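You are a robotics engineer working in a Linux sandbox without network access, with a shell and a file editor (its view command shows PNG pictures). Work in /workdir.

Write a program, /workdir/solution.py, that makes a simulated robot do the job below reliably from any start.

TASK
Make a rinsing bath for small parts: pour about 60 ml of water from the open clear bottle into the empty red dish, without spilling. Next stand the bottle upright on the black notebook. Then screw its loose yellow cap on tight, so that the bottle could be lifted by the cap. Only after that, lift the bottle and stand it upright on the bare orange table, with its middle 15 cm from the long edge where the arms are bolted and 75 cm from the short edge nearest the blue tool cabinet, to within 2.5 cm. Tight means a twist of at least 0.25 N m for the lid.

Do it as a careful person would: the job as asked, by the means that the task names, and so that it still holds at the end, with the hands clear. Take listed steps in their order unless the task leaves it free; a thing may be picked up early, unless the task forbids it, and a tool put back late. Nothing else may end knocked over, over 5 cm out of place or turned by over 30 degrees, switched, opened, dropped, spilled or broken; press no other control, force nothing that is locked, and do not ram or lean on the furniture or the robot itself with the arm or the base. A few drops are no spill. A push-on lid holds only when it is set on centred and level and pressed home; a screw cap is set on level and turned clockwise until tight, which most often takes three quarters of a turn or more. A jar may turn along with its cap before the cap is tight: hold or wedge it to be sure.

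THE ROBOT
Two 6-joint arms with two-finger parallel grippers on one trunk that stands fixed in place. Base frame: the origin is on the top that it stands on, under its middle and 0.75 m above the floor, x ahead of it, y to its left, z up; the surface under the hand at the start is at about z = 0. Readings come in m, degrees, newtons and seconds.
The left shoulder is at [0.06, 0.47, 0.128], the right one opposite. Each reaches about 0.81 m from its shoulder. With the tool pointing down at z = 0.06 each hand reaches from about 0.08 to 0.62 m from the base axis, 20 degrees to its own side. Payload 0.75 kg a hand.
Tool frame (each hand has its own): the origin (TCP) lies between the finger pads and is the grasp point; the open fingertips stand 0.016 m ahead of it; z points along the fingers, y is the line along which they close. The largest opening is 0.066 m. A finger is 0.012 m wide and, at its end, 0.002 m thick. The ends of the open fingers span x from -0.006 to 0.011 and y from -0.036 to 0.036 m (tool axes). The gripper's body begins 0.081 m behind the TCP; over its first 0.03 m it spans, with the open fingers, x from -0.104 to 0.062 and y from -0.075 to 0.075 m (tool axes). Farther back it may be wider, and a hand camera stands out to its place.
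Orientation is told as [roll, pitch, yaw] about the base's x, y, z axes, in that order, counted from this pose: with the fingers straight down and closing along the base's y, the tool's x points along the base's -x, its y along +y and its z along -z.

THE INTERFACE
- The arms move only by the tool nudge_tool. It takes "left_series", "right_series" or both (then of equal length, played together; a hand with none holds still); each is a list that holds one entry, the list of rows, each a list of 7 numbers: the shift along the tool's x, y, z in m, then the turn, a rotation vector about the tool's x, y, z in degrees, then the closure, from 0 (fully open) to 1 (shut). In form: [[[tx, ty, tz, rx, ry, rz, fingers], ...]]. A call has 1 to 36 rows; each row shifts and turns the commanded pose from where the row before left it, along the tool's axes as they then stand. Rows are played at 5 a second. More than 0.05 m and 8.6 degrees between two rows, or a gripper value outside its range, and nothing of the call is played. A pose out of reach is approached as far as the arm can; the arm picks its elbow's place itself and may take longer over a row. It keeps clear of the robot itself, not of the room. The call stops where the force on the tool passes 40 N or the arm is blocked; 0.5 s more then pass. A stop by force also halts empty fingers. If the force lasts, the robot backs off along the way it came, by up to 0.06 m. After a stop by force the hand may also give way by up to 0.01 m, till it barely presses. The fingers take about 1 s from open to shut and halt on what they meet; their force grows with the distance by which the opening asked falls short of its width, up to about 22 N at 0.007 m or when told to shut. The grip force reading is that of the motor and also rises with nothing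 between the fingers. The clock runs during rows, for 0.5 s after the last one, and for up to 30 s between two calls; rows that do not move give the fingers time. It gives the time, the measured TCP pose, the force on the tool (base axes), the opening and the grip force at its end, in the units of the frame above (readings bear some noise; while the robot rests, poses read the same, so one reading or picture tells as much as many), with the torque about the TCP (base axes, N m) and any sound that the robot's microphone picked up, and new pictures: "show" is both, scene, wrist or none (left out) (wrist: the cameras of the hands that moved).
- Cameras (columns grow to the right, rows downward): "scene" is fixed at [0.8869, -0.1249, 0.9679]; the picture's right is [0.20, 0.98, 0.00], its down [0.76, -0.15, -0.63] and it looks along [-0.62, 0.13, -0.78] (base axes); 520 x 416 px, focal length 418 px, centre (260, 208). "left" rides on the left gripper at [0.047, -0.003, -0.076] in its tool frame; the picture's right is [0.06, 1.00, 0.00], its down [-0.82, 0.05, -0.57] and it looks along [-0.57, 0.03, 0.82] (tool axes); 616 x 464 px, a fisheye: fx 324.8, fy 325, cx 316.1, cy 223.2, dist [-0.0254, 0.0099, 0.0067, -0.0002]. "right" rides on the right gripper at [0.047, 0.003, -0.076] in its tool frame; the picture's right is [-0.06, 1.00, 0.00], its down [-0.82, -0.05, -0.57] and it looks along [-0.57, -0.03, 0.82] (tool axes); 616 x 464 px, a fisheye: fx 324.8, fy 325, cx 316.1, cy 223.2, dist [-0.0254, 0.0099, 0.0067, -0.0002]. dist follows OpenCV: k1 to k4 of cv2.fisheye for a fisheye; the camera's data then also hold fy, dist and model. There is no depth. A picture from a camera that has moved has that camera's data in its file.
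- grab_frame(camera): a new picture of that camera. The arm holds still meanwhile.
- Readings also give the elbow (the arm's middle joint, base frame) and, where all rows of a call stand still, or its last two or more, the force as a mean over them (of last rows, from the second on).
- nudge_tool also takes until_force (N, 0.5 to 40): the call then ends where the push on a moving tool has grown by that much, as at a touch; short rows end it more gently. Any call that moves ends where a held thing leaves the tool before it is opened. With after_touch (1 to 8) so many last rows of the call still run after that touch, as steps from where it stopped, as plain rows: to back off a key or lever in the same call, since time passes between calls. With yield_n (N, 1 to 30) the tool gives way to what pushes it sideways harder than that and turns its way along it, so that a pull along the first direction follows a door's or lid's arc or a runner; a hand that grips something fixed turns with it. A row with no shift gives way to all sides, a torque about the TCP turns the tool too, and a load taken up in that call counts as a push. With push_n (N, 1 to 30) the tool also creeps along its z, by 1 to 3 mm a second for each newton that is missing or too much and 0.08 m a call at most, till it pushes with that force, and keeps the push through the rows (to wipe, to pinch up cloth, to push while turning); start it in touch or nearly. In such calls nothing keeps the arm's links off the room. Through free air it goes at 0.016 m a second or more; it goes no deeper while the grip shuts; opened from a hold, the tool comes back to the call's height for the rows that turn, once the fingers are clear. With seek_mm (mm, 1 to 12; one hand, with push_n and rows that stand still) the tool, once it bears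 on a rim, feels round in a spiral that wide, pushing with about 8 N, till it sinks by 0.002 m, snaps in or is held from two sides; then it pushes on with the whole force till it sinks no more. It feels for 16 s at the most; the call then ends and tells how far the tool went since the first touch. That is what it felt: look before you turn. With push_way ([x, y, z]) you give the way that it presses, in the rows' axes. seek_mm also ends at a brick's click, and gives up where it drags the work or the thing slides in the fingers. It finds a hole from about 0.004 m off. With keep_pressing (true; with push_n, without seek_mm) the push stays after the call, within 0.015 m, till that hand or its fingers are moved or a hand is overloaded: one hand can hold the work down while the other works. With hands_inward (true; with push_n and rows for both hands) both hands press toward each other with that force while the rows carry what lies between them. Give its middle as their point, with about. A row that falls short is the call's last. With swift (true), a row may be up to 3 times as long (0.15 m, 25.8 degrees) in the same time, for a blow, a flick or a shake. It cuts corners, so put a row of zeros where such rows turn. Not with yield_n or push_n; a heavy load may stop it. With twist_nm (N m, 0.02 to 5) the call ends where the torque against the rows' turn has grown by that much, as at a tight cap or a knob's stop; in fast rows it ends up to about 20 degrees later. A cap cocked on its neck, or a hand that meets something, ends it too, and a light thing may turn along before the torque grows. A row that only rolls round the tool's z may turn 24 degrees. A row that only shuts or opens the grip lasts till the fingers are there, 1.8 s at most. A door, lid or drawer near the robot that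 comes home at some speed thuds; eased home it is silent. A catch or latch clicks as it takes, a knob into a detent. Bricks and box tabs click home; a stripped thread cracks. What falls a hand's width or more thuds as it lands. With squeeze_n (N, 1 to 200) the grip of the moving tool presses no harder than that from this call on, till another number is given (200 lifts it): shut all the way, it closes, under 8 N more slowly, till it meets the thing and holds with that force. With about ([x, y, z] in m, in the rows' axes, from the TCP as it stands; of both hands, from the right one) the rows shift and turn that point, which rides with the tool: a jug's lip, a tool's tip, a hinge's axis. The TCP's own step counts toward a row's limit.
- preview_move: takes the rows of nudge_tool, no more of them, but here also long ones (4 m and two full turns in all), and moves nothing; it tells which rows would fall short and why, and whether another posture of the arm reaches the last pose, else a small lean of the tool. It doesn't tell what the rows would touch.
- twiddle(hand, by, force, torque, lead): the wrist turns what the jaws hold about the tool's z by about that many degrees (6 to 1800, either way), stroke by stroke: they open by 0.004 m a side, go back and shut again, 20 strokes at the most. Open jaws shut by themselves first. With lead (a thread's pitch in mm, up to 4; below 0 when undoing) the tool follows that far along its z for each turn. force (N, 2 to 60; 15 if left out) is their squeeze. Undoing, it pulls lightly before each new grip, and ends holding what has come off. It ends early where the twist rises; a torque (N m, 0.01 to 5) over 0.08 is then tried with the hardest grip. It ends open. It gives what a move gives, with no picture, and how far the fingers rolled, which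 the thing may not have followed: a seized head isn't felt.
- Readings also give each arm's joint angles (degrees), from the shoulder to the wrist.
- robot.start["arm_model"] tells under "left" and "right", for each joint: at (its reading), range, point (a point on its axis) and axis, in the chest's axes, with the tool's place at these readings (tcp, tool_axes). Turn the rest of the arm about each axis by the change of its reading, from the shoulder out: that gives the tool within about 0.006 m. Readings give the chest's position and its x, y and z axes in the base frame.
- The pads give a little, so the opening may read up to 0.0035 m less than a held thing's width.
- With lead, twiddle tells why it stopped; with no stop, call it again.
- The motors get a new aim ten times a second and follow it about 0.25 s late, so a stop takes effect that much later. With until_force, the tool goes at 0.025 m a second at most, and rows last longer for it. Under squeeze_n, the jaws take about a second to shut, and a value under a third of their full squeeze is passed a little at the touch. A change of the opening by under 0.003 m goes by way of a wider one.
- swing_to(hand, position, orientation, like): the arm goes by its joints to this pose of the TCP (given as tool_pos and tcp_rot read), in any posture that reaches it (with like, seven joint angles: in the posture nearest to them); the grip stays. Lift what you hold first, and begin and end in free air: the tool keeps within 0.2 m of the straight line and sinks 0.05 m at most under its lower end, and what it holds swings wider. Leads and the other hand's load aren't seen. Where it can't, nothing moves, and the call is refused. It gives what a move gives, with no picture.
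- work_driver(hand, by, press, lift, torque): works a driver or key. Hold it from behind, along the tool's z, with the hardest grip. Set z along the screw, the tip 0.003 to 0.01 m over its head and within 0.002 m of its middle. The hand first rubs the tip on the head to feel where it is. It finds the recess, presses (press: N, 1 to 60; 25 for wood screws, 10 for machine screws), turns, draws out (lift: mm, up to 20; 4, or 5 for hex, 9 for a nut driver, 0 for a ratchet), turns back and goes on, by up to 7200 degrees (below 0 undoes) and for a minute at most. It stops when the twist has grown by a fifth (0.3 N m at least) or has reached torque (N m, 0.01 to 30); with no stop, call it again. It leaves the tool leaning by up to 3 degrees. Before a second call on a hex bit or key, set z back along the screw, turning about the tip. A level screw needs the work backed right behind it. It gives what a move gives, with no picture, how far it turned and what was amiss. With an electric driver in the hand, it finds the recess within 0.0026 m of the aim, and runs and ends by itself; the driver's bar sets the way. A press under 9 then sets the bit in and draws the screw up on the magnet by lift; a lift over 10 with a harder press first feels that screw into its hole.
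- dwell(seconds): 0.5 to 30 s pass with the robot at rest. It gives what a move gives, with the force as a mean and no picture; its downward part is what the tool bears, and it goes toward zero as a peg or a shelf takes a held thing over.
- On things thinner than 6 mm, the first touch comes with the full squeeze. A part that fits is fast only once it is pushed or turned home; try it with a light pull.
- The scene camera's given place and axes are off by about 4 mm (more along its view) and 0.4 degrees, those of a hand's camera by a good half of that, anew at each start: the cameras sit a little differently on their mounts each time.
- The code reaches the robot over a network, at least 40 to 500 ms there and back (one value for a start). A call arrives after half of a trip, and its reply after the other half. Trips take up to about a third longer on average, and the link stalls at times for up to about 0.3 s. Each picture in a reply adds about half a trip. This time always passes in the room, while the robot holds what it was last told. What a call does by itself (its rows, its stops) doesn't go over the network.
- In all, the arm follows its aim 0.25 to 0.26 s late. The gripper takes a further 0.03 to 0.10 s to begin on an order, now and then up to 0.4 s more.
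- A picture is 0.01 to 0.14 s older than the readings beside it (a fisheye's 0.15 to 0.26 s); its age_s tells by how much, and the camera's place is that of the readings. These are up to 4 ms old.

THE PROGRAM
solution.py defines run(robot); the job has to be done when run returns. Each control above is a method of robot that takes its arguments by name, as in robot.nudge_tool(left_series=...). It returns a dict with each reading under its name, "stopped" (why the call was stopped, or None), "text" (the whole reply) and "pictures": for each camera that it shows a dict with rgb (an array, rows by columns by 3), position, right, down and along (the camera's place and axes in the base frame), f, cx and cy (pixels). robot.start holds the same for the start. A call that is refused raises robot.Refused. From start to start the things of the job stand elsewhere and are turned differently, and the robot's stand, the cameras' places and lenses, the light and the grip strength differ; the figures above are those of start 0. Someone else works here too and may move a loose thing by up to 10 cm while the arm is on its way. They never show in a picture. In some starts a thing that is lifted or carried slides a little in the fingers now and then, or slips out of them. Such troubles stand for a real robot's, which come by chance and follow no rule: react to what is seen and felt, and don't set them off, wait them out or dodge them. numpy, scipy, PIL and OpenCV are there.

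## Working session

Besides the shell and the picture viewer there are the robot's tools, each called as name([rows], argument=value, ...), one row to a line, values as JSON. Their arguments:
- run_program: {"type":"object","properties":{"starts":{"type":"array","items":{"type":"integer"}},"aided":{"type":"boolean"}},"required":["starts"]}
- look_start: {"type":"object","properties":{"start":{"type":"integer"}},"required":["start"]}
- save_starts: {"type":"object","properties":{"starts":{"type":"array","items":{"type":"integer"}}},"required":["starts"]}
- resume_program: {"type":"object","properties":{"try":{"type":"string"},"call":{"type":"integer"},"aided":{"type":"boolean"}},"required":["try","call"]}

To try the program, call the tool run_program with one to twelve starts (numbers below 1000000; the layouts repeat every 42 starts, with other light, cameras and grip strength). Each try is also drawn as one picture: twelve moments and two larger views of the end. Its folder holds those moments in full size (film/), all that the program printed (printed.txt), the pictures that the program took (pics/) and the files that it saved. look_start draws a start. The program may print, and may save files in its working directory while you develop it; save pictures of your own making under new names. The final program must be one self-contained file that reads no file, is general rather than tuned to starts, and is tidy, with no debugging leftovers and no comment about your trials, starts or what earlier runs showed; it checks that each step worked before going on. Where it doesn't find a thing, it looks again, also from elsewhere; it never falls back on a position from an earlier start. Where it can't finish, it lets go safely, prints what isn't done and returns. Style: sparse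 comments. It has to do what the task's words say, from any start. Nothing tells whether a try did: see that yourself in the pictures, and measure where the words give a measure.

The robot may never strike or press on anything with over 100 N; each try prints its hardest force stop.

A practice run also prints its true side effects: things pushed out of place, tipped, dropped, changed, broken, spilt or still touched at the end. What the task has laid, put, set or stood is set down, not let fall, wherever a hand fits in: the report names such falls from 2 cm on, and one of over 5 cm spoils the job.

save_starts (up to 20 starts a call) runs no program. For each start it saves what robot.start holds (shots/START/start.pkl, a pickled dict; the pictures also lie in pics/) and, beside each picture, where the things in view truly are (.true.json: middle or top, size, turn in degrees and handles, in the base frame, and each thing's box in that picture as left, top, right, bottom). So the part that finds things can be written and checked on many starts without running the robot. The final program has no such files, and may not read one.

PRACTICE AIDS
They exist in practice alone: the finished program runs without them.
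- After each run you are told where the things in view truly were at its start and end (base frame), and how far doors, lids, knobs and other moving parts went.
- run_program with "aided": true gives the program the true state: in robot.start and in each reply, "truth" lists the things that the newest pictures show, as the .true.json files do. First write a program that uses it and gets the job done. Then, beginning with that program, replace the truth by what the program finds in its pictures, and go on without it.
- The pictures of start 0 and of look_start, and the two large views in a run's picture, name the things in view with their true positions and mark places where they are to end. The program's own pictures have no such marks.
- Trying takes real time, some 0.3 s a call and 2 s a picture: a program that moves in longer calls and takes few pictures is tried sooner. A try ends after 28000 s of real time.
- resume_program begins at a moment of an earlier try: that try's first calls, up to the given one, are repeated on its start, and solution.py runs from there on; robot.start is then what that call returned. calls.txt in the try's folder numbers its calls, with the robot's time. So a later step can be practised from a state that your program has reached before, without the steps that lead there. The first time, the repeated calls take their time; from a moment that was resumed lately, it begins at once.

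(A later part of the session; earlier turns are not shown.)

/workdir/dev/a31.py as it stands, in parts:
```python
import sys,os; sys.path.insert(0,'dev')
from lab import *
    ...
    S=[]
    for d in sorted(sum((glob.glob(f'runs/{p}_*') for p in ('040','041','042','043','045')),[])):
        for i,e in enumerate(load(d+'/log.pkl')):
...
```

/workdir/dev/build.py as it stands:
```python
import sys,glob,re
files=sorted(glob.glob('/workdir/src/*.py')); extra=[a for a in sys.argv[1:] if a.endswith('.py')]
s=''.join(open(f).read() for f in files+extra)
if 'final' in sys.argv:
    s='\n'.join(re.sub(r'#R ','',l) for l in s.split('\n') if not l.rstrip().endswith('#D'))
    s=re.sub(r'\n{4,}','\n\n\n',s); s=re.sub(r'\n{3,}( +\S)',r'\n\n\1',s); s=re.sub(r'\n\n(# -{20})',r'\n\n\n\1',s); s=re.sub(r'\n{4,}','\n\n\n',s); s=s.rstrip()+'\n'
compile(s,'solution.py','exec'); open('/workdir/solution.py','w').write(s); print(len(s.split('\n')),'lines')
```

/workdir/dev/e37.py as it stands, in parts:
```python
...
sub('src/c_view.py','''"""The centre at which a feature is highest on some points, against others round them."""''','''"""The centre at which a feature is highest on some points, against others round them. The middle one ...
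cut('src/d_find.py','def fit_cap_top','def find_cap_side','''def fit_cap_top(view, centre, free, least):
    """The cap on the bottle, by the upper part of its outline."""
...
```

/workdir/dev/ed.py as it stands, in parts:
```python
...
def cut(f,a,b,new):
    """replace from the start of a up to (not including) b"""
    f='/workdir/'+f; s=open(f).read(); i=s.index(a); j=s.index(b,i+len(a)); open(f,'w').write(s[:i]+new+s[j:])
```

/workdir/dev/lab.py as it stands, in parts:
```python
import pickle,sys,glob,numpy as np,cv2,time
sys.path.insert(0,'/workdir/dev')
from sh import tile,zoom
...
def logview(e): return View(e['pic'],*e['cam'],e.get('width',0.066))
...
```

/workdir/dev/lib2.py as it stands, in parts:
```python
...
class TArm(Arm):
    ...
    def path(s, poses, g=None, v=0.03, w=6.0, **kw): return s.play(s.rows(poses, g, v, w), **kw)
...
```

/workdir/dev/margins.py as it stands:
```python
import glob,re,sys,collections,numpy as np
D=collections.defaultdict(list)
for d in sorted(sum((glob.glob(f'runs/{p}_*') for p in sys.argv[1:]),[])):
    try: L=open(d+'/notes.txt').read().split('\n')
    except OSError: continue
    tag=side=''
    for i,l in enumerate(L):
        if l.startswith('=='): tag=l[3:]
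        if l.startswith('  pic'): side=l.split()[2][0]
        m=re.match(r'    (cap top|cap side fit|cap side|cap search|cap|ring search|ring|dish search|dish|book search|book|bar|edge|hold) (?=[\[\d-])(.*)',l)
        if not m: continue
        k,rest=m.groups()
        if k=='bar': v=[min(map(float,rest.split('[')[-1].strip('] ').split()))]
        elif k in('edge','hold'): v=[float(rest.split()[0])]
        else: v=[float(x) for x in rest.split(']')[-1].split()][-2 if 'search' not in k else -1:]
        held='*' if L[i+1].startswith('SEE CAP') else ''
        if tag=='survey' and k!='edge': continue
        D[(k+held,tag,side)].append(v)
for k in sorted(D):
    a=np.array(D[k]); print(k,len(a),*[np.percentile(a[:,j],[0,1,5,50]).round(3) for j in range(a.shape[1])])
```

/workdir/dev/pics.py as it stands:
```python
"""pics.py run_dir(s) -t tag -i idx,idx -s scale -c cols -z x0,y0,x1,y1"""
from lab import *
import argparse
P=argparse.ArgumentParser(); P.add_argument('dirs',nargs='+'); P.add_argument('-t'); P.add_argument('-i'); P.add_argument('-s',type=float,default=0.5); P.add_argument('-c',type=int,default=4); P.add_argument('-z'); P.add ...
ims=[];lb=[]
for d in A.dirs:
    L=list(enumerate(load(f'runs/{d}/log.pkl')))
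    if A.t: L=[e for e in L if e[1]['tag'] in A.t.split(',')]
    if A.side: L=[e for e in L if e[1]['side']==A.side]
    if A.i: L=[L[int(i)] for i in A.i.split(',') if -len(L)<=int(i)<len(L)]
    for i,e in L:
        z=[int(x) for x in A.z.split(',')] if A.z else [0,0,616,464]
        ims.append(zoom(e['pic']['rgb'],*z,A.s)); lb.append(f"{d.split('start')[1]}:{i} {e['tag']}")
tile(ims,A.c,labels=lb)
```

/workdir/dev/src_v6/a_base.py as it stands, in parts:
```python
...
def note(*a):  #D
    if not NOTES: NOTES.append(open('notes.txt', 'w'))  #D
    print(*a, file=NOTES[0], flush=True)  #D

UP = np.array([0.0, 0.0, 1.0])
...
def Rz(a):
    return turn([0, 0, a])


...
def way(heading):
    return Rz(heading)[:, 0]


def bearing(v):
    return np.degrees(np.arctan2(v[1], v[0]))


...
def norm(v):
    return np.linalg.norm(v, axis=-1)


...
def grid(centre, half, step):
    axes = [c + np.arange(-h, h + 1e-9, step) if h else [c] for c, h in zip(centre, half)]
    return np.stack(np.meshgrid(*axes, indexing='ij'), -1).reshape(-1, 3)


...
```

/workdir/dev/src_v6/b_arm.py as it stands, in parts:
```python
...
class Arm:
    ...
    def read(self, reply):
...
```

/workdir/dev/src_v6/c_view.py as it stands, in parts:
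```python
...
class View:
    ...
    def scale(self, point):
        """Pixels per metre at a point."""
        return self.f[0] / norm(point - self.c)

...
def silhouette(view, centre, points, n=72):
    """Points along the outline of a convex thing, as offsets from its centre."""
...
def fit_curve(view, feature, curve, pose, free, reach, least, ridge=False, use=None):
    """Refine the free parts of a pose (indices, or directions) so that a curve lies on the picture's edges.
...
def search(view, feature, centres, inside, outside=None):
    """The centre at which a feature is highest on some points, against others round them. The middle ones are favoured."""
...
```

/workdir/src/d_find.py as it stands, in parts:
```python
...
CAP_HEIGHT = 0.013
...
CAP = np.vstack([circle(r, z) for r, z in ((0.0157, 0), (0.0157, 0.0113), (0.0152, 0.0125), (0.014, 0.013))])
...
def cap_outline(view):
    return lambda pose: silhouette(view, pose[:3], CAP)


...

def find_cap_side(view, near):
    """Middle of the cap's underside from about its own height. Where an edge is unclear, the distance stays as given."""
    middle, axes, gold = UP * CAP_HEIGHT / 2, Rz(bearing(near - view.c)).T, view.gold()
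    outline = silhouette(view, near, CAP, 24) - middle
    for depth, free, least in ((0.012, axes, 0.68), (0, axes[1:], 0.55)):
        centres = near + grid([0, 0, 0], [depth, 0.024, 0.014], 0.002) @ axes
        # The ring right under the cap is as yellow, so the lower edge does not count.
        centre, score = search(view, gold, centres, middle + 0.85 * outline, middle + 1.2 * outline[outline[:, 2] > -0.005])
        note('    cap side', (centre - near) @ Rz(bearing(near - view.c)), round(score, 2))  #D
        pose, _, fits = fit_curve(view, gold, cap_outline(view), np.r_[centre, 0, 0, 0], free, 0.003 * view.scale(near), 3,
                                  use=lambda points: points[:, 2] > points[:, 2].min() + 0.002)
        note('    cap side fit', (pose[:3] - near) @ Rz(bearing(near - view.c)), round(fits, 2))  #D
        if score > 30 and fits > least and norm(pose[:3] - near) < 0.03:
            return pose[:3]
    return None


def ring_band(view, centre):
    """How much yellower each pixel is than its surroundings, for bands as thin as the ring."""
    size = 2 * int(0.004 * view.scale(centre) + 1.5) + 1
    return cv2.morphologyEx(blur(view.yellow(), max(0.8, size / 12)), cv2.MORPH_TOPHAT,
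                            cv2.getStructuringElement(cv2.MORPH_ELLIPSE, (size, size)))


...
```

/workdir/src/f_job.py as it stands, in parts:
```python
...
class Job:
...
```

```bash
cd /workdir && python - <<'E'
import sys; sys.path.insert(0,'dev')
from ed import *
cut('src/d_find.py',"def find_cap_side","def ring_band",'''def find_cap_side(view, near):
    """Middle of the cap's underside from about its own height. Its distance stays as given where that fits better."""
    middle, axes, gold = UP * CAP_HEIGHT / 2, Rz(bearing(near - view.c)).T, view.gold()
    outline = silhouette(view, near, CAP, 24) - middle

    def fit(depth, free):
        centres = near + grid([0, 0, 0], [depth, 0.024, 0.014], 0.002) @ axes
        # The ring right under the cap is as yellow, so the lower edge does not count.
        centre, score = search(view, gold, centres, middle + 0.85 * outline, middle + 1.2 * outline[outline[:, 2] > -0.005])
        pose, _, fits = fit_curve(view, gold, cap_outline(view), np.r_[centre, 0, 0, 0], free, 0.003 * view.scale(near), 3,
                                  use=lambda points: points[:, 2] > points[:, 2].min() + 0.002)
        return pose[:3], fits * (score > 30)

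    found, fits = max(fit(0.012, axes), fit(0, axes[1:]), key=lambda result: result[1])
    note('    cap side fit', (found - near) @ Rz(bearing(near - view.c)), round(fits, 2))  #D
    return found if fits > 0.55 and norm(found - near) < 0.03 else None


''')
E
rm dev/side.pkl; sed -i "s/'043','045'/'043','045','046'/" dev/a31.py; python - <<'E'
s=open('/workdir/dev/a31.py').read()
exec(s[:s.index('def g0')].replace("sys.path.insert(0,'dev')","sys.path.insert(0,'/workdir/dev')"))
log=[]; lab.__dict__['note']=lambda *a: log.append(a)
rng=np.random.default_rng(0); P=rng.uniform(-0.003,0.003,(4,3))
for bk in (0,0.08):
    out=[];fit=[];none=[]
    for n,e,capped,back,near,b in S:
        if not capped or back!=bk or n.startswith('041/23'): continue
        v=logview(e)
        for p in P:
            r=find_cap_side(v,near+p); fit.append(log[-1][-1])
            if r is None: none.append(n)
            else: out.append((r-near)@Rz(bearing(near-v.c))*1000)
    out=np.array(out); print(bk,len(fit),'fit',np.percentile(fit,[0,2,10,50]).round(2),'range',np.percentile(out[:,0],[0,2,50,98,100]).round(1),'side',np.percentile(out[:,1],[0,50,100]).round(1),none)
E
python dev/margins.py 046 | cut -c1-120
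```

```text
0 268 fit [0.56 0.72 0.77 0.86] range [-11.8  -4.   -2.1   0.5  10.9] side [-2.3  0.6  2.5] []
0.08 280 fit [0.67 0.7  0.79 0.9 ] range [-15.9 -11.4  -3.    6.5  14. ] side [-2.3  2.4 12.3] []
('bar', 'take bottle', 'r') 28 [4.1   4.208 4.71  7.1  ]
('book', 'locate notebook', 'r') 28 [1. 1. 1. 1.] [0.51  0.526 0.58  0.69 ]
('book', 'notebook', 'l') 11 [0.82  0.827 0.855 0.93 ] [0.5   0.508 0.54  0.74 ]
('book', 'sight', 'l') 13 [0.81  0.818 0.852 0.93 ] [0.65  0.656 0.68  0.81 ]
('book search', 'locate notebook', 'r') 28 [0.21  0.218 0.24  0.27 ]
('book search', 'sight', 'l') 14 [0.09  0.106 0.168 0.235]
('cap', 'locate cap', 'r') 12 [1. 1. 1. 1.] [0.96  0.964 0.982 1.   ]
('cap', 'take cap', 'r') 89 [0.78  0.815 0.868 1.   ] [0.86  0.886 0.9   0.97 ]
('cap search', 'locate cap', 'r') 39 [0.05 0.05 0.05 0.07]
('cap search', 'take cap', 'r') 12 [0.06  0.061 0.066 0.07 ]
('cap search', 'tighten', 'r') 30 [0.06 0.06 0.06 0.07]
('cap side', 'take bottle', 'r') 30 [ 90.38   90.586  92.012 118.1  ]
('cap side fit', 'take bottle', 'r') 30 [0.44  0.507 0.684 0.86 ]
('cap top', 'locate cap', 'r') 27 [0.5  0.5  0.5  0.54] [1. 1. 1. 1.]
('cap top', 'tighten', 'r') 30 [0.58 0.58 0.58 0.6 ] [1. 1. 1. 1.]
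('cap top*', 'screw', 'r') 24 [0.26 0.26 0.26 0.34] [0.88  0.882 0.895 1.   ]
('cap*', 'on neck', 'r') 18 [0.61 0.61 0.61 0.68] [0.88 0.88 0.88 0.96]
('cap*', 'seat cap', 'r') 12 [0.58  0.584 0.602 0.675] [0.84  0.845 0.868 0.94 ]
('cap*', 'take cap', 'r') 24 [0.58  0.585 0.603 0.67 ] [0.86  0.862 0.872 0.92 ]
('dish', 'locate dish', 'r') 14 [1. 1. 1. 1.] [1. 1. 1. 1.]
('dish', 'pour', 'l') 122 [0.85 0.85 0.85 0.97] [0.96 0.97 0.98 1.  ]
('dish', 'sight', 'l') 14 [0.92  0.926 0.952 1.   ] [0.99 0.99 0.99 1.  ]
('dish search', 'locate dish', 'r') 14 [0.29 0.29 0.29 0.3 ]
('dish search', 'pour', 'l') 110 [0.23 0.23 0.24 0.27]
('dish search', 'sight', 'l') 14 [0.15  0.16  0.202 0.27 ]
('edge', 'survey', 'r') 24 [0.008 0.008 0.01  0.014]
('hold', 'carry', 'r') 24 [0.76  0.772 0.81  0.9  ]
('hold', 'notebook', 'r') 24 [0.67  0.672 0.686 0.795]
('hold', 'pour', 'r') 110 [0.59  0.591 0.614 0.74 ]
('hold', 'recover', 'r') 4 [0.36  0.362 0.369 0.58 ]
('hold', 'take bottle', 'r') 54 [0.36  0.392 0.773 0.925]
('ring', 'locate bottle', 'r') 28 [0.56  0.565 0.58  0.66 ] [0.71  0.71  0.728 0.96 ]
('ring', 'on neck', 'r') 12 [0.21  0.222 0.27  0.37 ] [0.    0.106 0.528 1.   ]
('ring', 'seat cap', 'r') 48 [0.46  0.465 0.484 0.6  ] [0.78  0.808 0.894 1.   ]
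('ring search', 'locate bottle', 'r') 28 [0.046 0.046 0.048 0.064]
('ring search', 'seat cap', 'r') 12 [0.04  0.04  0.041 0.058]
```

```bash
cd /workdir && cat > dev/stale.py <<'E'


_sight, _locate, _take_cap = Job.sight, Job.locate, Job.take_cap
STALE = set()


def stale_shift(job, k):
    return way(abs(job.arm.offset[3]) * 1e4 % 360 + 130 * k) * 0.07


def sight(self, *names):
    _sight(self, *names)
    for k, n in enumerate(names):
        if n not in STALE and (n == 'dish' or 'dish' in STALE):
            STALE.add(n); d = stale_shift(self, k); print('stale', n, d.round(2), self.sighted[n] is not None)
            self.places[n][:3] += d
            if self.sighted[n] is not None: self.sighted[n][:3] += d


def locate(self, name):
    found = _locate(self, name)
    if name == 'cap' and name not in STALE:
        STALE.add(name); d = stale_shift(self, 2); found += d; print('stale cap', d.round(2))
    return found


Job.sight, Job.locate = sight, locate
E
python dev/build.py dev/stale.py
```

```text
1430 lines
```

run_program(starts=[234,235,236,237], aided=true)

```text
start 234: the program ran to its end; ended at 911 s after 559 calls; force stops 0; side effects: none; picture: runs/047_start234/film.png
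truly, at the start (base frame, m): water bottle middle [0.045, -0.136, 0.107], turned 118.0 degrees; red parts dish middle [0.23, -0.358, 0.023], turned -90.0 degrees; notebook middle [0.415, -0.378, 0.013], turned -48.0 degrees; table front strip top [0.04, 0.15, 0.0], turned -90.0 degrees; front port wheel middle [0.455, 0.376, 0.144], turned to -0.0 degrees (shut 0.0, open 360.0); mouse cord middle [0.387, 0.45, 0.006]; mouse scroll wheel middle [0.365, 0.244, 0.025], turned to 0.0 degrees (shut 0.0, open 360.0); pliers middle [0.289, -0.678, 0.008], turned -10.0 degrees; pendant reverse key middle [0.306, 0.741, 0.033], slid to -0.0 (shut 0.0, open 0.002); computer mouse middle [0.357, 0.213, 0.019], turned -106.0 degrees; rear port wheel middle [0.404, -0.09, 0.178], turned to -0.0 degrees (shut 0.0, open 360.0); pendant power knob middle [0.259, 0.764, 0.037], turned to 0.0 degrees (shut 0.0, open 90.0); small cutting mat middle [0.49, -0.276, 0.005], turned -89.0 degrees; pendant spin key middle [0.302, 0.77, 0.033], slid to -0.0 (shut 0.0, open 0.002)
truly, at the end (base frame, m): water bottle middle [0.053, -0.257, 0.107], turned 71.0 degrees; red parts dish middle [0.23, -0.357, 0.023], turned -90.0 degrees; notebook middle [0.415, -0.377, 0.013], turned -48.0 degrees; table front strip top [0.04, 0.15, 0.0], turned -90.0 degrees; front port wheel middle [0.455, 0.376, 0.144], turned to -0.0 degrees (shut 0.0, open 360.0); mouse cord middle [0.387, 0.45, 0.006]; lid middle [0.053, -0.257, 0.21], turned 127.0 degrees; mouse scroll wheel middle [0.365, 0.244, 0.025], turned to 0.0 degrees (shut 0.0, open 360.0); pliers middle [0.289, -0.678, 0.008], turned -10.0 degrees; pendant reverse key middle [0.306, 0.741, 0.033], slid to -0.0 (shut 0.0, open 0.002);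 computer mouse middle [0.357, 0.213, 0.019], turned -106.0 degrees; rear port wheel middle [0.404, -0.09, 0.178], turned to -0.0 degrees (shut 0.0, open 360.0); small cutting mat middle [0.49, -0.276, 0.005], turned -89.0 degrees; marker pen middle [0.27, -0.755, 0.009], turned -6.0 degrees; radio pendant middle [0.327, 0.774, 0.015], turned -82.0 degrees
truly, parts that move: front port wheel turns from 0 (shut) to 360 (open) degrees: -0 at the start, -0 to -0 on the way, -0 at the end; mouse scroll wheel turns from 0 (shut) to 360 (open) degrees: 0 at the start, 0 to 0 on the way, 0 at the end; pendant reverse key slides from 0 (shut) to 2 (open) mm: -0 at the start, -0 to -0 on the way, -0 at the end; rear port wheel turns from 0 (shut) to 360 (open) degrees: -0 at the start, -0 to -0 on the way, -0 at the end; pendant power knob turns from 0 (shut) to 90 (open) degrees: 0 at the start, 0 to 0 on the way, 0 at the end; pendant spin key slides from 0 (shut) to 2 (open) mm: -0 at the start, -0 to -0 on the way, -0 at the end
stale dish [ 0.04 -0.06  0.  ] True
* pour the dish is not where it was seen
stale notebook [-0.07  0.01  0.  ] True
* notebook the notebook is not where it was seen
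stale cap [0.02 0.07 0.  ]
* take cap the cap is not where it was seen
* take bottle the bottle has slid in the fingers
* take bottle the bottle has slid in the fingers
* take bottle the bottle has slid in the fingers
ok 58 -18 0.4

start 235: the program ran to its end; ended at 1388 s after 1095 calls; force stops 0; side effects: none; picture: runs/047_start235/film.png
truly, at the start (base frame, m): water bottle middle [0.058, -0.171, 0.107], turned 75.0 degrees; red parts dish middle [0.18, -0.308, 0.023], turned -90.0 degrees; notebook middle [0.374, -0.276, 0.013], turned -164.0 degrees; table front strip top [-0.01, 0.2, 0.0], turned -90.0 degrees; front port wheel middle [0.405, 0.426, 0.144], turned to -0.0 degrees (shut 0.0, open 360.0); mouse cord middle [0.337, 0.5, 0.006]; mouse scroll wheel middle [0.316, 0.294, 0.025], turned to 0.0 degrees (shut 0.0, open 360.0); green wire spool middle [0.522, 0.425, 0.056], turned -90.0 degrees; computer mouse middle [0.307, 0.263, 0.019], turned -106.0 degrees; rear port wheel middle [0.354, -0.04, 0.178], turned to -0.0 degrees (shut 0.0, open 360.0); small cutting mat middle [0.44, -0.226, 0.005], turned -89.0 degrees; pliers middle [0.239, -0.628, 0.008], turned -10.0 degrees; short cross screwdriver middle [0.646, -0.477, 0.017], turned -3.0 degrees; spool half middle [0.481, 0.235, 0.015], turned -90.0 degrees; pendant reverse key middle [0.256, 0.791, 0.033], slid to -0.0 (shut 0.0, open 0.002); lid middle [0.03, -0.25, 0.007], turned -90.0 degrees
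truly, at the end (base frame, m): water bottle middle [-0.002, -0.194, 0.107], turned 10.0 degrees; red parts dish middle [0.181, -0.307, 0.023], turned -90.0 degrees; notebook middle [0.376, -0.275, 0.013], turned -165.0 degrees; table front strip top [-0.01, 0.2, 0.0], turned -90.0 degrees; front port wheel middle [0.405, 0.426, 0.144], turned to -0.0 degrees (shut 0.0, open 360.0); mouse cord middle [0.337, 0.5, 0.006]; mouse scroll wheel middle [0.316, 0.294, 0.025], turned to 0.0 degrees (shut 0.0, open 360.0); green wire spool middle [0.522, 0.425, 0.056], turned -90.0 degrees; rear port wheel middle [0.354, -0.04, 0.178], turned to -0.0 degrees (shut 0.0, open 360.0); lid middle [-0.002, -0.194, 0.21], turned 94.0 degrees; small cutting mat middle [0.44, -0.226, 0.005], turned -89.0 degrees; computer mouse middle [0.307, 0.263, 0.019], turned -106.0 degrees; pliers middle [0.239, -0.628, 0.008], turned -10.0 degrees; spool half middle [0.481, 0.235, 0.015], turned -90.0 degrees; short cross screwdriver middle [0.646, -0.477, 0.017], turned -3.0 degrees; large cutting mat middle [0.575, -0.209, 0.002], turned -89.0 degrees
truly, parts that move: front port wheel turns from 0 (shut) to 360 (open) degrees: -0 at the start, -0 to -0 on the way, -0 at the end; mouse scroll wheel turns from 0 (shut) to 360 (open) degrees: 0 at the start, 0 to 0 on the way, 0 at the end; rear port wheel turns from 0 (shut) to 360 (open) degrees: -0 at the start, -0 to -0 on the way, -0 at the end; pendant reverse key slides from 0 (shut) to 2 (open) mm: -0 at the start, -0 to -0 on the way, -0 at the end; red stop button slides from 0 (shut) to 6 (open) mm: 0 at the start, 0 to 0 on the way, 0 at the end; battery isolator knob turns from 0 (shut) to 90 (open) degrees: 90 at the start,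 90 to 90 on the way, 90 at the end
stale dish [0.07 0.02 0.  ] True
* pour the dish is not where it was seen
stale notebook [-0.02 -0.07  0.  ] True
* notebook the notebook is not where it was seen
stale cap [-0.06  0.03  0.  ]
* take cap the cap is not where it was seen
* on neck the cap does not go on
ok 56 -18 0.38

start 236: the program ran to its end; ended at 888 s after 566 calls; force stops 0; side effects: none; picture: runs/047_start236/film.png
truly, at the start (base frame, m): water bottle middle [0.107, -0.104, 0.107], turned -44.0 degrees; red parts dish middle [0.23, -0.358, 0.023], turned -90.0 degrees; notebook middle [0.418, -0.374, 0.013], turned 91.0 degrees; table front strip top [0.04, 0.15, 0.0], turned -90.0 degrees; front port wheel middle [0.455, 0.376, 0.144], turned to -0.0 degrees (shut 0.0, open 360.0); mouse cord middle [0.387, 0.45, 0.006]; mouse scroll wheel middle [0.365, 0.244, 0.025], turned to 0.0 degrees (shut 0.0, open 360.0); pliers middle [0.289, -0.678, 0.008], turned -10.0 degrees; green wire spool middle [0.572, 0.375, 0.056], turned -90.0 degrees; rear port wheel middle [0.404, -0.09, 0.178], turned to -0.0 degrees (shut 0.0, open 360.0); pendant reverse key middle [0.306, 0.741, 0.033], slid to -0.0 (shut 0.0, open 0.002); small cutting mat middle [0.49, -0.276, 0.005], turned -89.0 degrees; computer mouse middle [0.357, 0.213, 0.019], turned -106.0 degrees; lid middle [0.08, -0.3, 0.007], turned -90.0 degrees; pendant power knob middle [0.259, 0.764, 0.037], turned to 0.0 degrees (shut 0.0, open 90.0); pendant spin key middle [0.302, 0.77, 0.033], slid to -0.0 (shut 0.0, open 0.002)
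truly, at the end (base frame, m): water bottle middle [0.05, -0.256, 0.107], turned -126.0 degrees; red parts dish middle [0.23, -0.357, 0.023], turned -90.0 degrees; notebook middle [0.418, -0.374, 0.013], turned 90.0 degrees; table front strip top [0.04, 0.15, 0.0], turned -90.0 degrees; front port wheel middle [0.455, 0.376, 0.144], turned to -0.0 degrees (shut 0.0, open 360.0); mouse cord middle [0.387, 0.45, 0.006]; lid middle [0.05, -0.256, 0.21], turned 92.0 degrees; mouse scroll wheel middle [0.365, 0.244, 0.025], turned to 0.0 degrees (shut 0.0, open 360.0); rear port wheel middle [0.404, -0.09, 0.178], turned to -0.0 degrees (shut 0.0, open 360.0); green wire spool middle [0.572, 0.375, 0.056], turned -90.0 degrees; pliers middle [0.289, -0.678, 0.008], turned -10.0 degrees; small cutting mat middle [0.49, -0.276, 0.005], turned -89.0 degrees; computer mouse middle [0.357, 0.213, 0.019], turned -106.0 degrees; radio pendant middle [0.327, 0.774, 0.015], turned -82.0 degrees; pendant forward key middle [0.298, 0.8, 0.033], slid to -0.0 (shut 0.0, open 0.002); marker pen middle [0.27, -0.755, 0.009], turned -6.0 degrees
truly, parts that move: front port wheel turns from 0 (shut) to 360 (open) degrees: -0 at the start, -0 to -0 on the way, -0 at the end; mouse scroll wheel turns from 0 (shut) to 360 (open) degrees: 0 at the start, 0 to 0 on the way, 0 at the end; rear port wheel turns from 0 (shut) to 360 (open) degrees: -0 at the start, -0 to -0 on the way, -0 at the end; pendant reverse key slides from 0 (shut) to 2 (open) mm: -0 at the start, -0 to -0 on the way, -0 at the end; pendant power knob turns from 0 (shut) to 90 (open) degrees: 0 at the start, 0 to 0 on the way, 0 at the end; pendant spin key slides from 0 (shut) to 2 (open) mm: -0 at the start, -0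 to -0 on the way, -0 at the end; pendant forward key slides from 0 (shut) to 2 (open) mm: -0 at the start, -0 to -0 on the way, -0 at the end; battery isolator knob turns from 0 (shut) to 90 (open) degrees: 90 at the start, 90 to 90 on the way, 90 at the end
stale dish [-0.07  0.01  0.  ] True
* pour the dish is not where it was seen
stale notebook [0.05 0.05 0.  ] True
* notebook the notebook is not where it was seen
stale cap [ 0.04 -0.06  0.  ]
* take cap the cap is not where it was seen
ok 56 -18 0.35

start 237: the program ran to its end; ended at 781 s after 563 calls; force stops 1, the hardest at 47 N; side effects: none; picture: runs/047_start237/film.png
truly, at the start (base frame, m): water bottle middle [0.032, -0.217, 0.107], turned 4.0 degrees; red parts dish middle [0.23, -0.357, 0.023], turned -90.0 degrees; notebook middle [0.408, -0.284, 0.013], turned 69.0 degrees; table front strip top [0.04, 0.15, 0.0], turned -90.0 degrees; front port wheel middle [0.455, 0.376, 0.144], turned to -0.0 degrees (shut 0.0, open 360.0); mouse cord middle [0.387, 0.45, 0.006]; mouse scroll wheel middle [0.365, 0.244, 0.025], turned to 0.0 degrees (shut 0.0, open 360.0); small cutting mat middle [0.49, -0.276, 0.005], turned -89.0 degrees; pliers middle [0.29, -0.678, 0.008], turned -10.0 degrees; rear port wheel middle [0.404, -0.09, 0.178], turned to -0.0 degrees (shut 0.0, open 360.0); pendant reverse key middle [0.306, 0.741, 0.033], slid to -0.0 (shut 0.0, open 0.002); computer mouse middle [0.357, 0.213, 0.019], turned -106.0 degrees; pendant power knob middle [0.258, 0.764, 0.037], turned to 0.0 degrees (shut 0.0, open 90.0); pendant spin key middle [0.302, 0.77, 0.033], slid to -0.0 (shut 0.0, open 0.002); radio pendant middle [0.327, 0.774, 0.015], turned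 -82.0 degrees; short cross screwdriver middle [0.696, -0.527, 0.017], turned -3.0 degrees
truly, at the end (base frame, m): water bottle middle [0.051, -0.252, 0.107], turned -115.0 degrees; red parts dish middle [0.23, -0.357, 0.023], turned -90.0 degrees; notebook middle [0.408, -0.283, 0.013], turned 69.0 degrees; table front strip top [0.04, 0.15, 0.0], turned -90.0 degrees; mouse cord middle [0.387, 0.45, 0.006]; mouse scroll wheel middle [0.365, 0.244, 0.025], turned to 0.0 degrees (shut 0.0, open 360.0); lid middle [0.051, -0.252, 0.21], turned 101.0 degrees; small cutting mat middle [0.49, -0.276, 0.005], turned -89.0 degrees; rear port wheel middle [0.404, -0.089, 0.178], turned to -3.8 degrees (shut 0.0, open 360.0); pliers middle [0.29, -0.678, 0.008], turned -10.0 degrees; computer mouse middle [0.357, 0.213, 0.019], turned -106.0 degrees; short cross screwdriver middle [0.696, -0.527, 0.017], turned -3.0 degrees; medium flat screwdriver middle [0.71, -0.557, 0.017], turned -2.0 degrees; marker pen middle [0.27, -0.755, 0.009], turned -6.0 degrees
truly, parts that move: front port wheel turns from 0 (shut) to 360 (open) degrees: -0 at the start, -0 to -0 on the way, -0 at the end; mouse scroll wheel turns from 0 (shut) to 360 (open) degrees: 0 at the start, 0 to 0 on the way, 0 at the end; rear port wheel turns from 0 (shut) to 360 (open) degrees: -0 at the start, -3.8 to -0 on the way, -3.8 at the end; pendant reverse key slides from 0 (shut) to 2 (open) mm: -0 at the start, -0 to -0 on the way, -0 at the end; pendant power knob turns from 0 (shut) to 90 (open) degrees: 0 at the start, 0 to 0 on the way, 0 at the end; pendant spin key slides from 0 (shut) to 2 (open) mm: -0 at the start, -0 to -0 on the way, -0 at the end; pendant forward key slides from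 0 (shut) to 2 (open) mm: -0 at the start, -0 to -0 on the way, -0 at the end; red stop button slides from 0 (shut) to 6 (open) mm: 0 at the start, 0 to 0 on the way, 0 at the end
stale dish [-0.07 -0.03  0.  ] True
* pour the dish is not where it was seen
stale notebook [0.02 0.07 0.  ] True
* notebook the arm was stopped on its way
stale cap [ 0.06 -0.03  0.  ]
* take cap the cap is not where it was seen
ok 58 -18 0.35
```

```bash
cd /workdir && grep -B9 -A3 "^FAILED the arm was" runs/047_start237/notes.txt | cut -c1-330; grep "^sighted\|^goal\|    book \[" runs/047_start237/notes.txt | tail -12 | cut -c1-150; echo; grep "^SEE CAP\|^HEIGHT\|^LEVEL\|^pinpoint\|^FAILED\|^FEEL\|^TIP" runs/047_start235/notes.txt | awk '/^FEEL/{n++; last=$0; next} {if(n) print "   feel x" n, last; n=0; print}' | cut -c1-120
```

```text
    dish [ 0.2364 -0.3514  0.0232  2.7141 -4.9061  0.    ] 1.0 1.0
    water [-25.29] [8.93]
VOLUME 58.1
  . 26 r t 287.7 p [ 0.2734 -0.4929  0.1826] e [ 1.9 -2.7 -1.6] [ 2.   0.7 -0.5] q [ -36.3    4.8  118.4   38.2  114.5 -151.5] F [-7.6, 7.9, -2.9] Tz -0.19 S [0 0 0] lag [-0.31  0.51 -0.32  0.36  0.53 -0.2 ] w 0.0587 32.5 
  pic 48 right ('bottle', [0.273, -0.486, 0.206], -30.0, 2) ('lid', [0.08, -0.3, 0.007], -90.0, 0)
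    hold 0.79 height 86.0 depth 0.0 pitch 20.0
== notebook
  . 30 l t 295.1 p [0.3026 0.4681 0.3209] e [-2.1  2.2  4.7] [-0.  -0.2  0.3] q [ -0.4 -19.   91.6  -0.1 108.1   0. ] F [8.4, -0.9, 6.8] Tz 0.02 S [0 0 0] lag [ 0.52 -0.23 -0.75  0.    0.78  0.22] w 0.0658 0.1 
  . 22 r t 300.4 p [ 0.4256 -0.2436  0.1785] e [ 6.3 19.   2.5] [ 3.1  1.9 -0.8] q [   9.     1.9  122.9   85.8   56.2 -124.9] F [1.4, 1.7, -1.7] Tz -0.4 S [0 0 0] lag [ 2.91  0.92 -1.5   3.85 -1.08  1.15] w 0.0565 31.6 stopped in row 22 (right hand): the force on the tool passed its limit at 47 N (the readings are from after th
FAILED the arm was stopped on its way
  pic 49 right ('bottle', [0.421, -0.247, 0.199], -48.0, 4) ('lid', [0.08, -0.3, 0.007], -90.0, 0)
== recover
  . 1 r t 301.4 p [ 0.4254 -0.2437  0.1784] e [0.2 0.1 0.1] [-0. -0.  0.] q [   9.     1.9  123.    85.8   56.2 -124.9] F [3.3, 2.6, -2.0] Tz -0.36 S [0 0 0] lag [ 0.01  0.02 -0.05  0.01 -0.01 -0.02] w 0.0565 30.9 
sighted {'notebook': array([ 0.038, -0.023, -0.043,  0.   ,  0.   , -2.588]), 'dish': array([ 0.018,  0.015, -0.023,  3.03 , -6.292,  0.   ])}
    book [ 0.4159 -0.285   0.019   0.      0.     67.5019] 1.0 0.64
    book [ 0.4542 -0.3112 -0.0233  0.      0.     64.911 ] 0.94 0.82
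sighted {'notebook': array([ 0.038, -0.026, -0.042,  0.   ,  0.   , -2.591]), 'dish': array([ 0.015,  0.009, -0.023,  2.218, -5.636,  0.   ])}
    book [ 0.4156 -0.2837  0.019   0.      0.     67.4769] 1.0 0.65
    book [ 0.4111 -0.2835  0.019   0.      0.     67.9019] 1.0 0.64
    book [ 0.4515 -0.3024 -0.0201  0.      0.     65.8883] 1.0 0.75
sighted {'notebook': array([ 0.04 , -0.019, -0.039,  0.   ,  0.   , -2.014]), 'dish': array([ 0.015,  0.009, -0.023,  2.218, -5.636,  0.   ])}
    book [ 0.4534 -0.2971 -0.0201  0.      0.     66.0603] 1.0 0.78
    book [ 0.4145 -0.2847  0.019   0.      0.     67.829 ] 1.0 0.53
    book [ 0.4075 -0.2836  0.019   0.      0.     67.9719] 1.0 0.53
    book [ 0.413  -0.282   0.019   0.      0.     68.0229] 1.0 0.53

FAILED the dish is not where it was seen
FAILED the notebook is not where it was seen
FAILED the cap is not where it was seen
pinpoint [ 0.0395 -0.2534 -0.0023 -0.0001  0.0003] [0.0002]
TIP 0.013735036716945816
SEE CAP [ 1.   0.5 14.9]
SEE CAP [ 0.7  0.5 15.4]
SEE CAP [ 0.6  0.6 15.5]
pinpoint [ 0.3892 -0.2717  0.2201 -0.      0.0002] [0.0003]
SEE CAP [ 0.7  0.8 15.5]
   feel x40 FEEL 28 [-1.5  0.2 12.5] 5.4
SEE CAP [ 0.6  0.8 15.5]
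pinpoint [ 0.3894 -0.2718  0.2201  0.     -0.0003] [0.0001]
SEE CAP [ 0.8  0.5 15.4]
LEVEL
SEE CAP [ 0.8  0.5 15.3]
   feel x40 FEEL 28 [-0.2  0.  12.4] 5.2
SEE CAP [ 0.5  0.5 15.4]
pinpoint [ 0.3896 -0.2716  0.2205 -0.      0.0002] [0.0003]
SEE CAP [ 0.8  0.7 15.3]
LEVEL
SEE CAP [ 0.8  0.7 15.2]
   feel x40 FEEL 28 [-1.8  1.1 13.3] 6.2
SEE CAP [ 0.5  0.7 15.4]
pinpoint [ 0.3897 -0.2721  0.22   -0.      0.0001] [0.0004]
SEE CAP [ 0.7  0.8 15.3]
LEVEL
SEE CAP [ 0.7  0.8 15.3]
   feel x40 FEEL 28 [-2.4  0.5 13.3] 6.2
SEE CAP [ 0.5  0.8 15.3]
FAILED the cap does not go on
pinpoint [ 0.0458 -0.2523 -0.0021 -0.0001 -0.0003] [0.0001]
TIP 0.014280264323037003
SEE CAP [-1.3  0.5 14.4]
SEE CAP [-1.8  0.4 15.1]
SEE CAP [-1.7  0.6 14.9]
pinpoint [ 0.3894 -0.2719  0.2208 -0.      0.    ] [0.0003]
SEE CAP [-1.9  0.5 15.3]
   feel x40 FEEL 27 [-0.9  1.5 11.4] 5.3
SEE CAP [-1.9  0.5 15.2]
pinpoint [ 0.389  -0.2722  0.2203  0.      0.    ] [0.0003]
SEE CAP [-1.8  0.5 15.2]
LEVEL
SEE CAP [-1.8  0.5 15.1]
   feel x40 FEEL 28 [-0.3  0.8 13.4] 6.4
SEE CAP [-1.9  0.6 15.1]
pinpoint [ 0.3889 -0.2723  0.2205 -0.      0.0001] [0.0002]
SEE CAP [-1.8  0.6 15.1]
LEVEL
SEE CAP [-1.8  0.6 15. ]
   feel x22 FEEL 8 [-0.5 -0.   9.4] 4.1
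SEE CAP [-2.9  0.5 16.2]
SEE CAP [-4.1  0.5 17.7]
HEIGHT [ 2.6 -0.6 -2.1] 4.6 0.13
```

```bash
cd /workdir && awk '/== on neck/{c++} c==1' runs/047_start235/notes.txt | head -110 | grep -v "^  \. " | cut -c1-140 | awk '/^FEEL/{printf "%s %s %s %s %s %s| ", $2,$3,$4,$5,$6,$7; next} {print}'; echo; awk '/== on neck/{c++} c>=1' runs/047_start235/notes.txt | grep -B1 "^    ring \[" | grep -v "^--" | cut -c1-130 | awk 'NR%2==1{a=$0} NR%2==0{print a, $0}' | cut -c1-190 | awk '$(NF-1)<0.45'; grep "^calib" runs/047_start235/notes.txt | cut -c1-150; python dev/pics.py 047_start235 -t "on neck" -i 0,1,2,7,8,9 -s 2 -c 3 -z 210,80,410,270
```

```text
== on neck
  pic 91 right ('bottle', [0.381, -0.268, 0.125], 22.0, 0) ('lid', [0.381, -0.265, 0.273], 6.0, 1)
    cap [ 0.3891 -0.2693  0.2671] 0.64 0.98
SEE CAP [ 0.7  0.8 15.5]
  pic 92 right ('bottle', [0.381, -0.268, 0.125], 22.0, 0) ('lid', [0.382, -0.266, 0.246], 5.0, 1)
    ring [ 0.3896 -0.2723  0.2201] 0.32 1.0
0 [-0.5 0.3 20. ] 1.6| 0 [-0.7 0.1 20. ] 2.7| 0 [-0.1 0.5 19.6] 3.3 | 0 [-0.7 0.1 17.1] 1.7 | 0 [ 0.7 0.4 16.4] 2.1| 0 [ 0.5 0.4 16.2] 2.9| 0 [-0. 0.1 14.6] 2.2 | 0 [-0.7 -0.2 13.1] 1.7 | 0 [-0.1 0.2 13. ] 2.7| 0 [ 0. 0.1 12.9] 3.7| 0 [-0.2 0.5 12.9] 4.7 | 0 [ 0.4 -0.3 12.9] 5.9| 1 [ 0.2 -0. 12.9] 5.8| 2 [ 0.4 -0.6 13. ]| 3 [ 0. 0. 13.] 5.9| 4 [ 0.1 -0.5 13. ]| 5 [-0.6 0. 13.1] 6.0 | 6 [-0.5 -0.4 13. ] 5.9| 7 [-0.7 0.3 12.9] 5.8 | 8 [-0.1 -0.4 13. ] 5.9| 9 [-0. -0.4 13. ] 5.9| 10 [ 0.1 -1.4 12.9] 5.8| 11 [ 0. -0.7 13. ]| 12 [ 0.3 -0.7 12.9] 5.8| 13 [ 0.2 0.5 13.2] 6.1| 14 [ 0.8 0.1 13.1] 6.1| 15 [ 0.9 1.3 13.3] 6.3| 16 [ 0.3 0.4 13. ]| 17 [-0.2 0.2 13.2] 6.1 | 18 [-1.6 -0.4 13. ] 6.0| 19 [-1.7 -0.4 13. ] 5.9| 20 [-1.5 -0.4 12.8] 5.7 | 21 [ 1.3 -0.4 12.7] 5.6| 22 [ 1.5 -0.8 12.7] 5.6| 23 [ 1.6 -0.7 12.7] 5.6| 24 [ 1.4 -0.8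 12.7] 5.6| 25 [ 0.4 1.3 12.8] 5.7| 26 [ 0.3 1.1 12.7] 5.6| 27 [-0.2 2.3 12.7] 5.6 | 28 [-1.5 0.2 12.5] 5.4 |   pic 93 right ('bottle', [0.381, -0.268, 0.125], 22.0, 0) ('lid', [0.379, -0.268, 0.299], 9.0, 1)
    cap [ 0.3873 -0.2725  0.2938] 0.64 1.0
SEE CAP [ 0.6  0.8 15.5]
  pic 94 right ('bottle', [0.381, -0.268, 0.125], 22.0, 0) ('lid', [0.379, -0.268, 0.3], 9.0, 1)
    ring search [ 0.3892 -0.2717  0.2201] 0.082
    ring [ 0.3897 -0.2716  0.2201] 0.74 0.89
  pic 95 right ('bottle', [0.381, -0.268, 0.125], 22.0, 0) ('lid', [0.381, -0.267, 0.272], 125.0, 0)
    ring [ 0.3888 -0.2706  0.2238] 0.56 1.0

  pic 92 right ('bottle', [0.381, -0.268, 0.125], 22.0, 0) ('lid', [0.382, -0.266, 0.246], 5.0, 1)     ring [ 0.3896 -0.2723  0.2201] 0.32 1.0
  pic 101 right ('bottle', [0.381, -0.267, 0.125], 22.0, 0) ('lid', [0.382, -0.266, 0.245], 5.0, 0)     ring [ 0.3897 -0.2718  0.2201] 0.32 1.0
  pic 106 right ('bottle', [0.381, -0.268, 0.125], 22.0, 0) ('lid', [0.386, -0.266, 0.271], 5.0, 0)     ring [ 0.3906 -0.2712  0.224 ] 0.44 1.0
  pic 110 right ('bottle', [0.381, -0.267, 0.125], 22.0, 0) ('lid', [0.383, -0.266, 0.245], 6.0, 0)     ring [ 0.3901 -0.2721  0.2205] 0.32 1.0
  pic 119 right ('bottle', [0.381, -0.267, 0.125], 22.0, 0) ('lid', [0.383, -0.266, 0.245], 6.0, 0)     ring [ 0.3901 -0.2722  0.22  ] 0.28 1.0
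  pic 141 right ('bottle', [0.381, -0.268, 0.125], 22.0, 0) ('lid', [0.383, -0.266, 0.243], 6.0, 1)     ring [ 0.3893 -0.2723  0.2208] 0.28 1.0
  pic 150 right ('bottle', [0.381, -0.268, 0.125], 21.0, 0) ('lid', [0.382, -0.267, 0.246], 6.0, 1)     ring [ 0.3891 -0.2724  0.2203] 0.35 1.0
  pic 159 right ('bottle', [0.381, -0.268, 0.125], 21.0, 0) ('lid', [0.382, -0.266, 0.245], 6.0, 1)     ring [ 0.3892 -0.2728  0.2205] 0.32 1.0
calib [ 0.   -0.56  0.17 -2.25 -1.84  1.46] -0.0027 [ 0.4  0.2  0.3 -0.1  0.4  0.3] [('d', 0.7), ('d', 0.4), ('c', 0.1), ('n', 0.8), ('d', 1.0), ('c',
calib [ 0.   -0.26  0.18 -2.22 -1.91  1.44] -0.0017 [0.4 0.1 0.3 0.3 0.3 0.2] [('d', 0.6), ('d', 0.5), ('c', 0.4), ('n', 0.5), ('d', 1.2), ('c', 0.5),
```

View /workdir/dev/v.png

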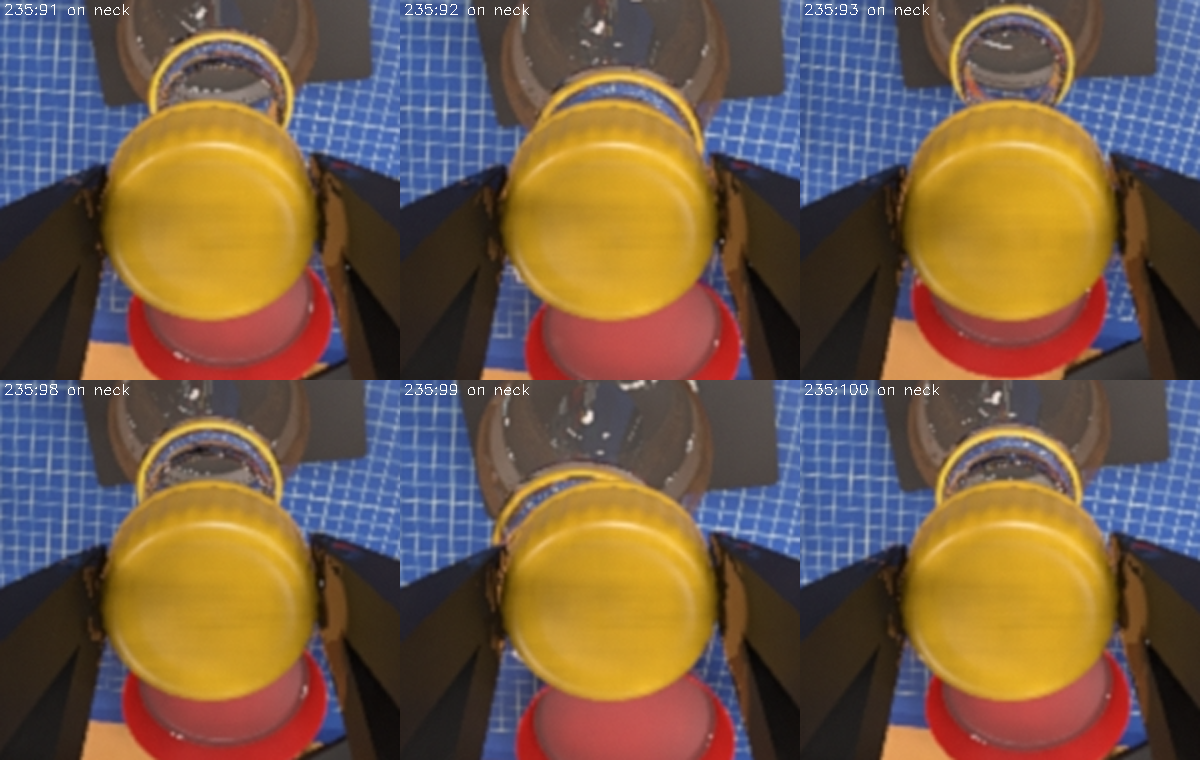

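```bash
cd /workdir; ls; ls src dev; wc -l src/*.py; ls runs | tail -5
```

```text
dev
pics
runs
shots
solution.py
src
start0
state.pkl
dev:
_r.py
a1.py
a10.py
a11.py
a12.py
a13.py
a14.py
a15.py
a16.py
a17.py
a18.py
a19.py
a2.py
a20.py
a21.py
a22.py
a23.py
a24.py
a25.py
a26.py
a27.py
a3.py
a30.py
a31.py
a32.py
a33.py
a4.py
a5.py
a6.py
a7.py
a8.py
a9.py
build.py
cam.py
crop.py
d1.py
d2.py
d3.py
d4.py
d5.py
d6.py
dry.py
e1.py
e2.py
e3.py
e30.py
e31.py
e32.py
e33.py
e34.py
e35.py
e36.py
e37.py
e38.py
e4.py
e5.py
e6.py
e7.py
e8.py
e9.py
ed.py
endstat.py
exp1.py
exp10.py
exp11.py
exp12.py
exp13.py
exp14.py
exp15.py
exp16.py
exp17.py
exp18.py
exp19.py
exp2.py
exp3.py
exp4.py
exp5.py
exp6.py
exp7.py
exp8.py
exp9.py
f.py
f_job_v1.txt
feas.py
final_v1.py
g.py
g1.py
gt.pkl
gt.py
gt2.py
gt3.py
gt4.pkl
gt4.py
gt5.py
h1.py
h2.py
held.pkl
j1.py
k0.py
lab.py
lib0.py
lib1.py
lib2.py
margins.py
mk.py
n.sh
notes.sh
open.pkl
p1.py
p2.py
p3.py
p4.py
p5.py
p6.py
p7.py
pics.py
prof.py
r.py
reach.py
resume.py
rings.pkl
rings_out.pkl
s.py
sh.py
sheet.py
sheet0.png
sheet1.png
sheet2.png
sheet3.png
side.pkl
sides.pkl
src_v2
src_v3
src_v4
src_v5
src_v6
stale.py
t1.py
t2.py
t3.py
tab.py
thin.py
torque.py
tw.py
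tw2.py
u0.png
u32.png
u34.png
v.png
v0.py
v2.png
vol.py
x0.py
x18.py
x19.py
x20.py

src:
a_base.py
b_arm.py
c_view.py
d_find.py
e_calib.py
f_job.py
   89 src/a_base.py
  284 src/b_arm.py
  143 src/c_view.py
  223 src/d_find.py
   49 src/e_calib.py
  614 src/f_job.py
 1402 total
047_start234
047_start235
047_start236
047_start237
tmp
```

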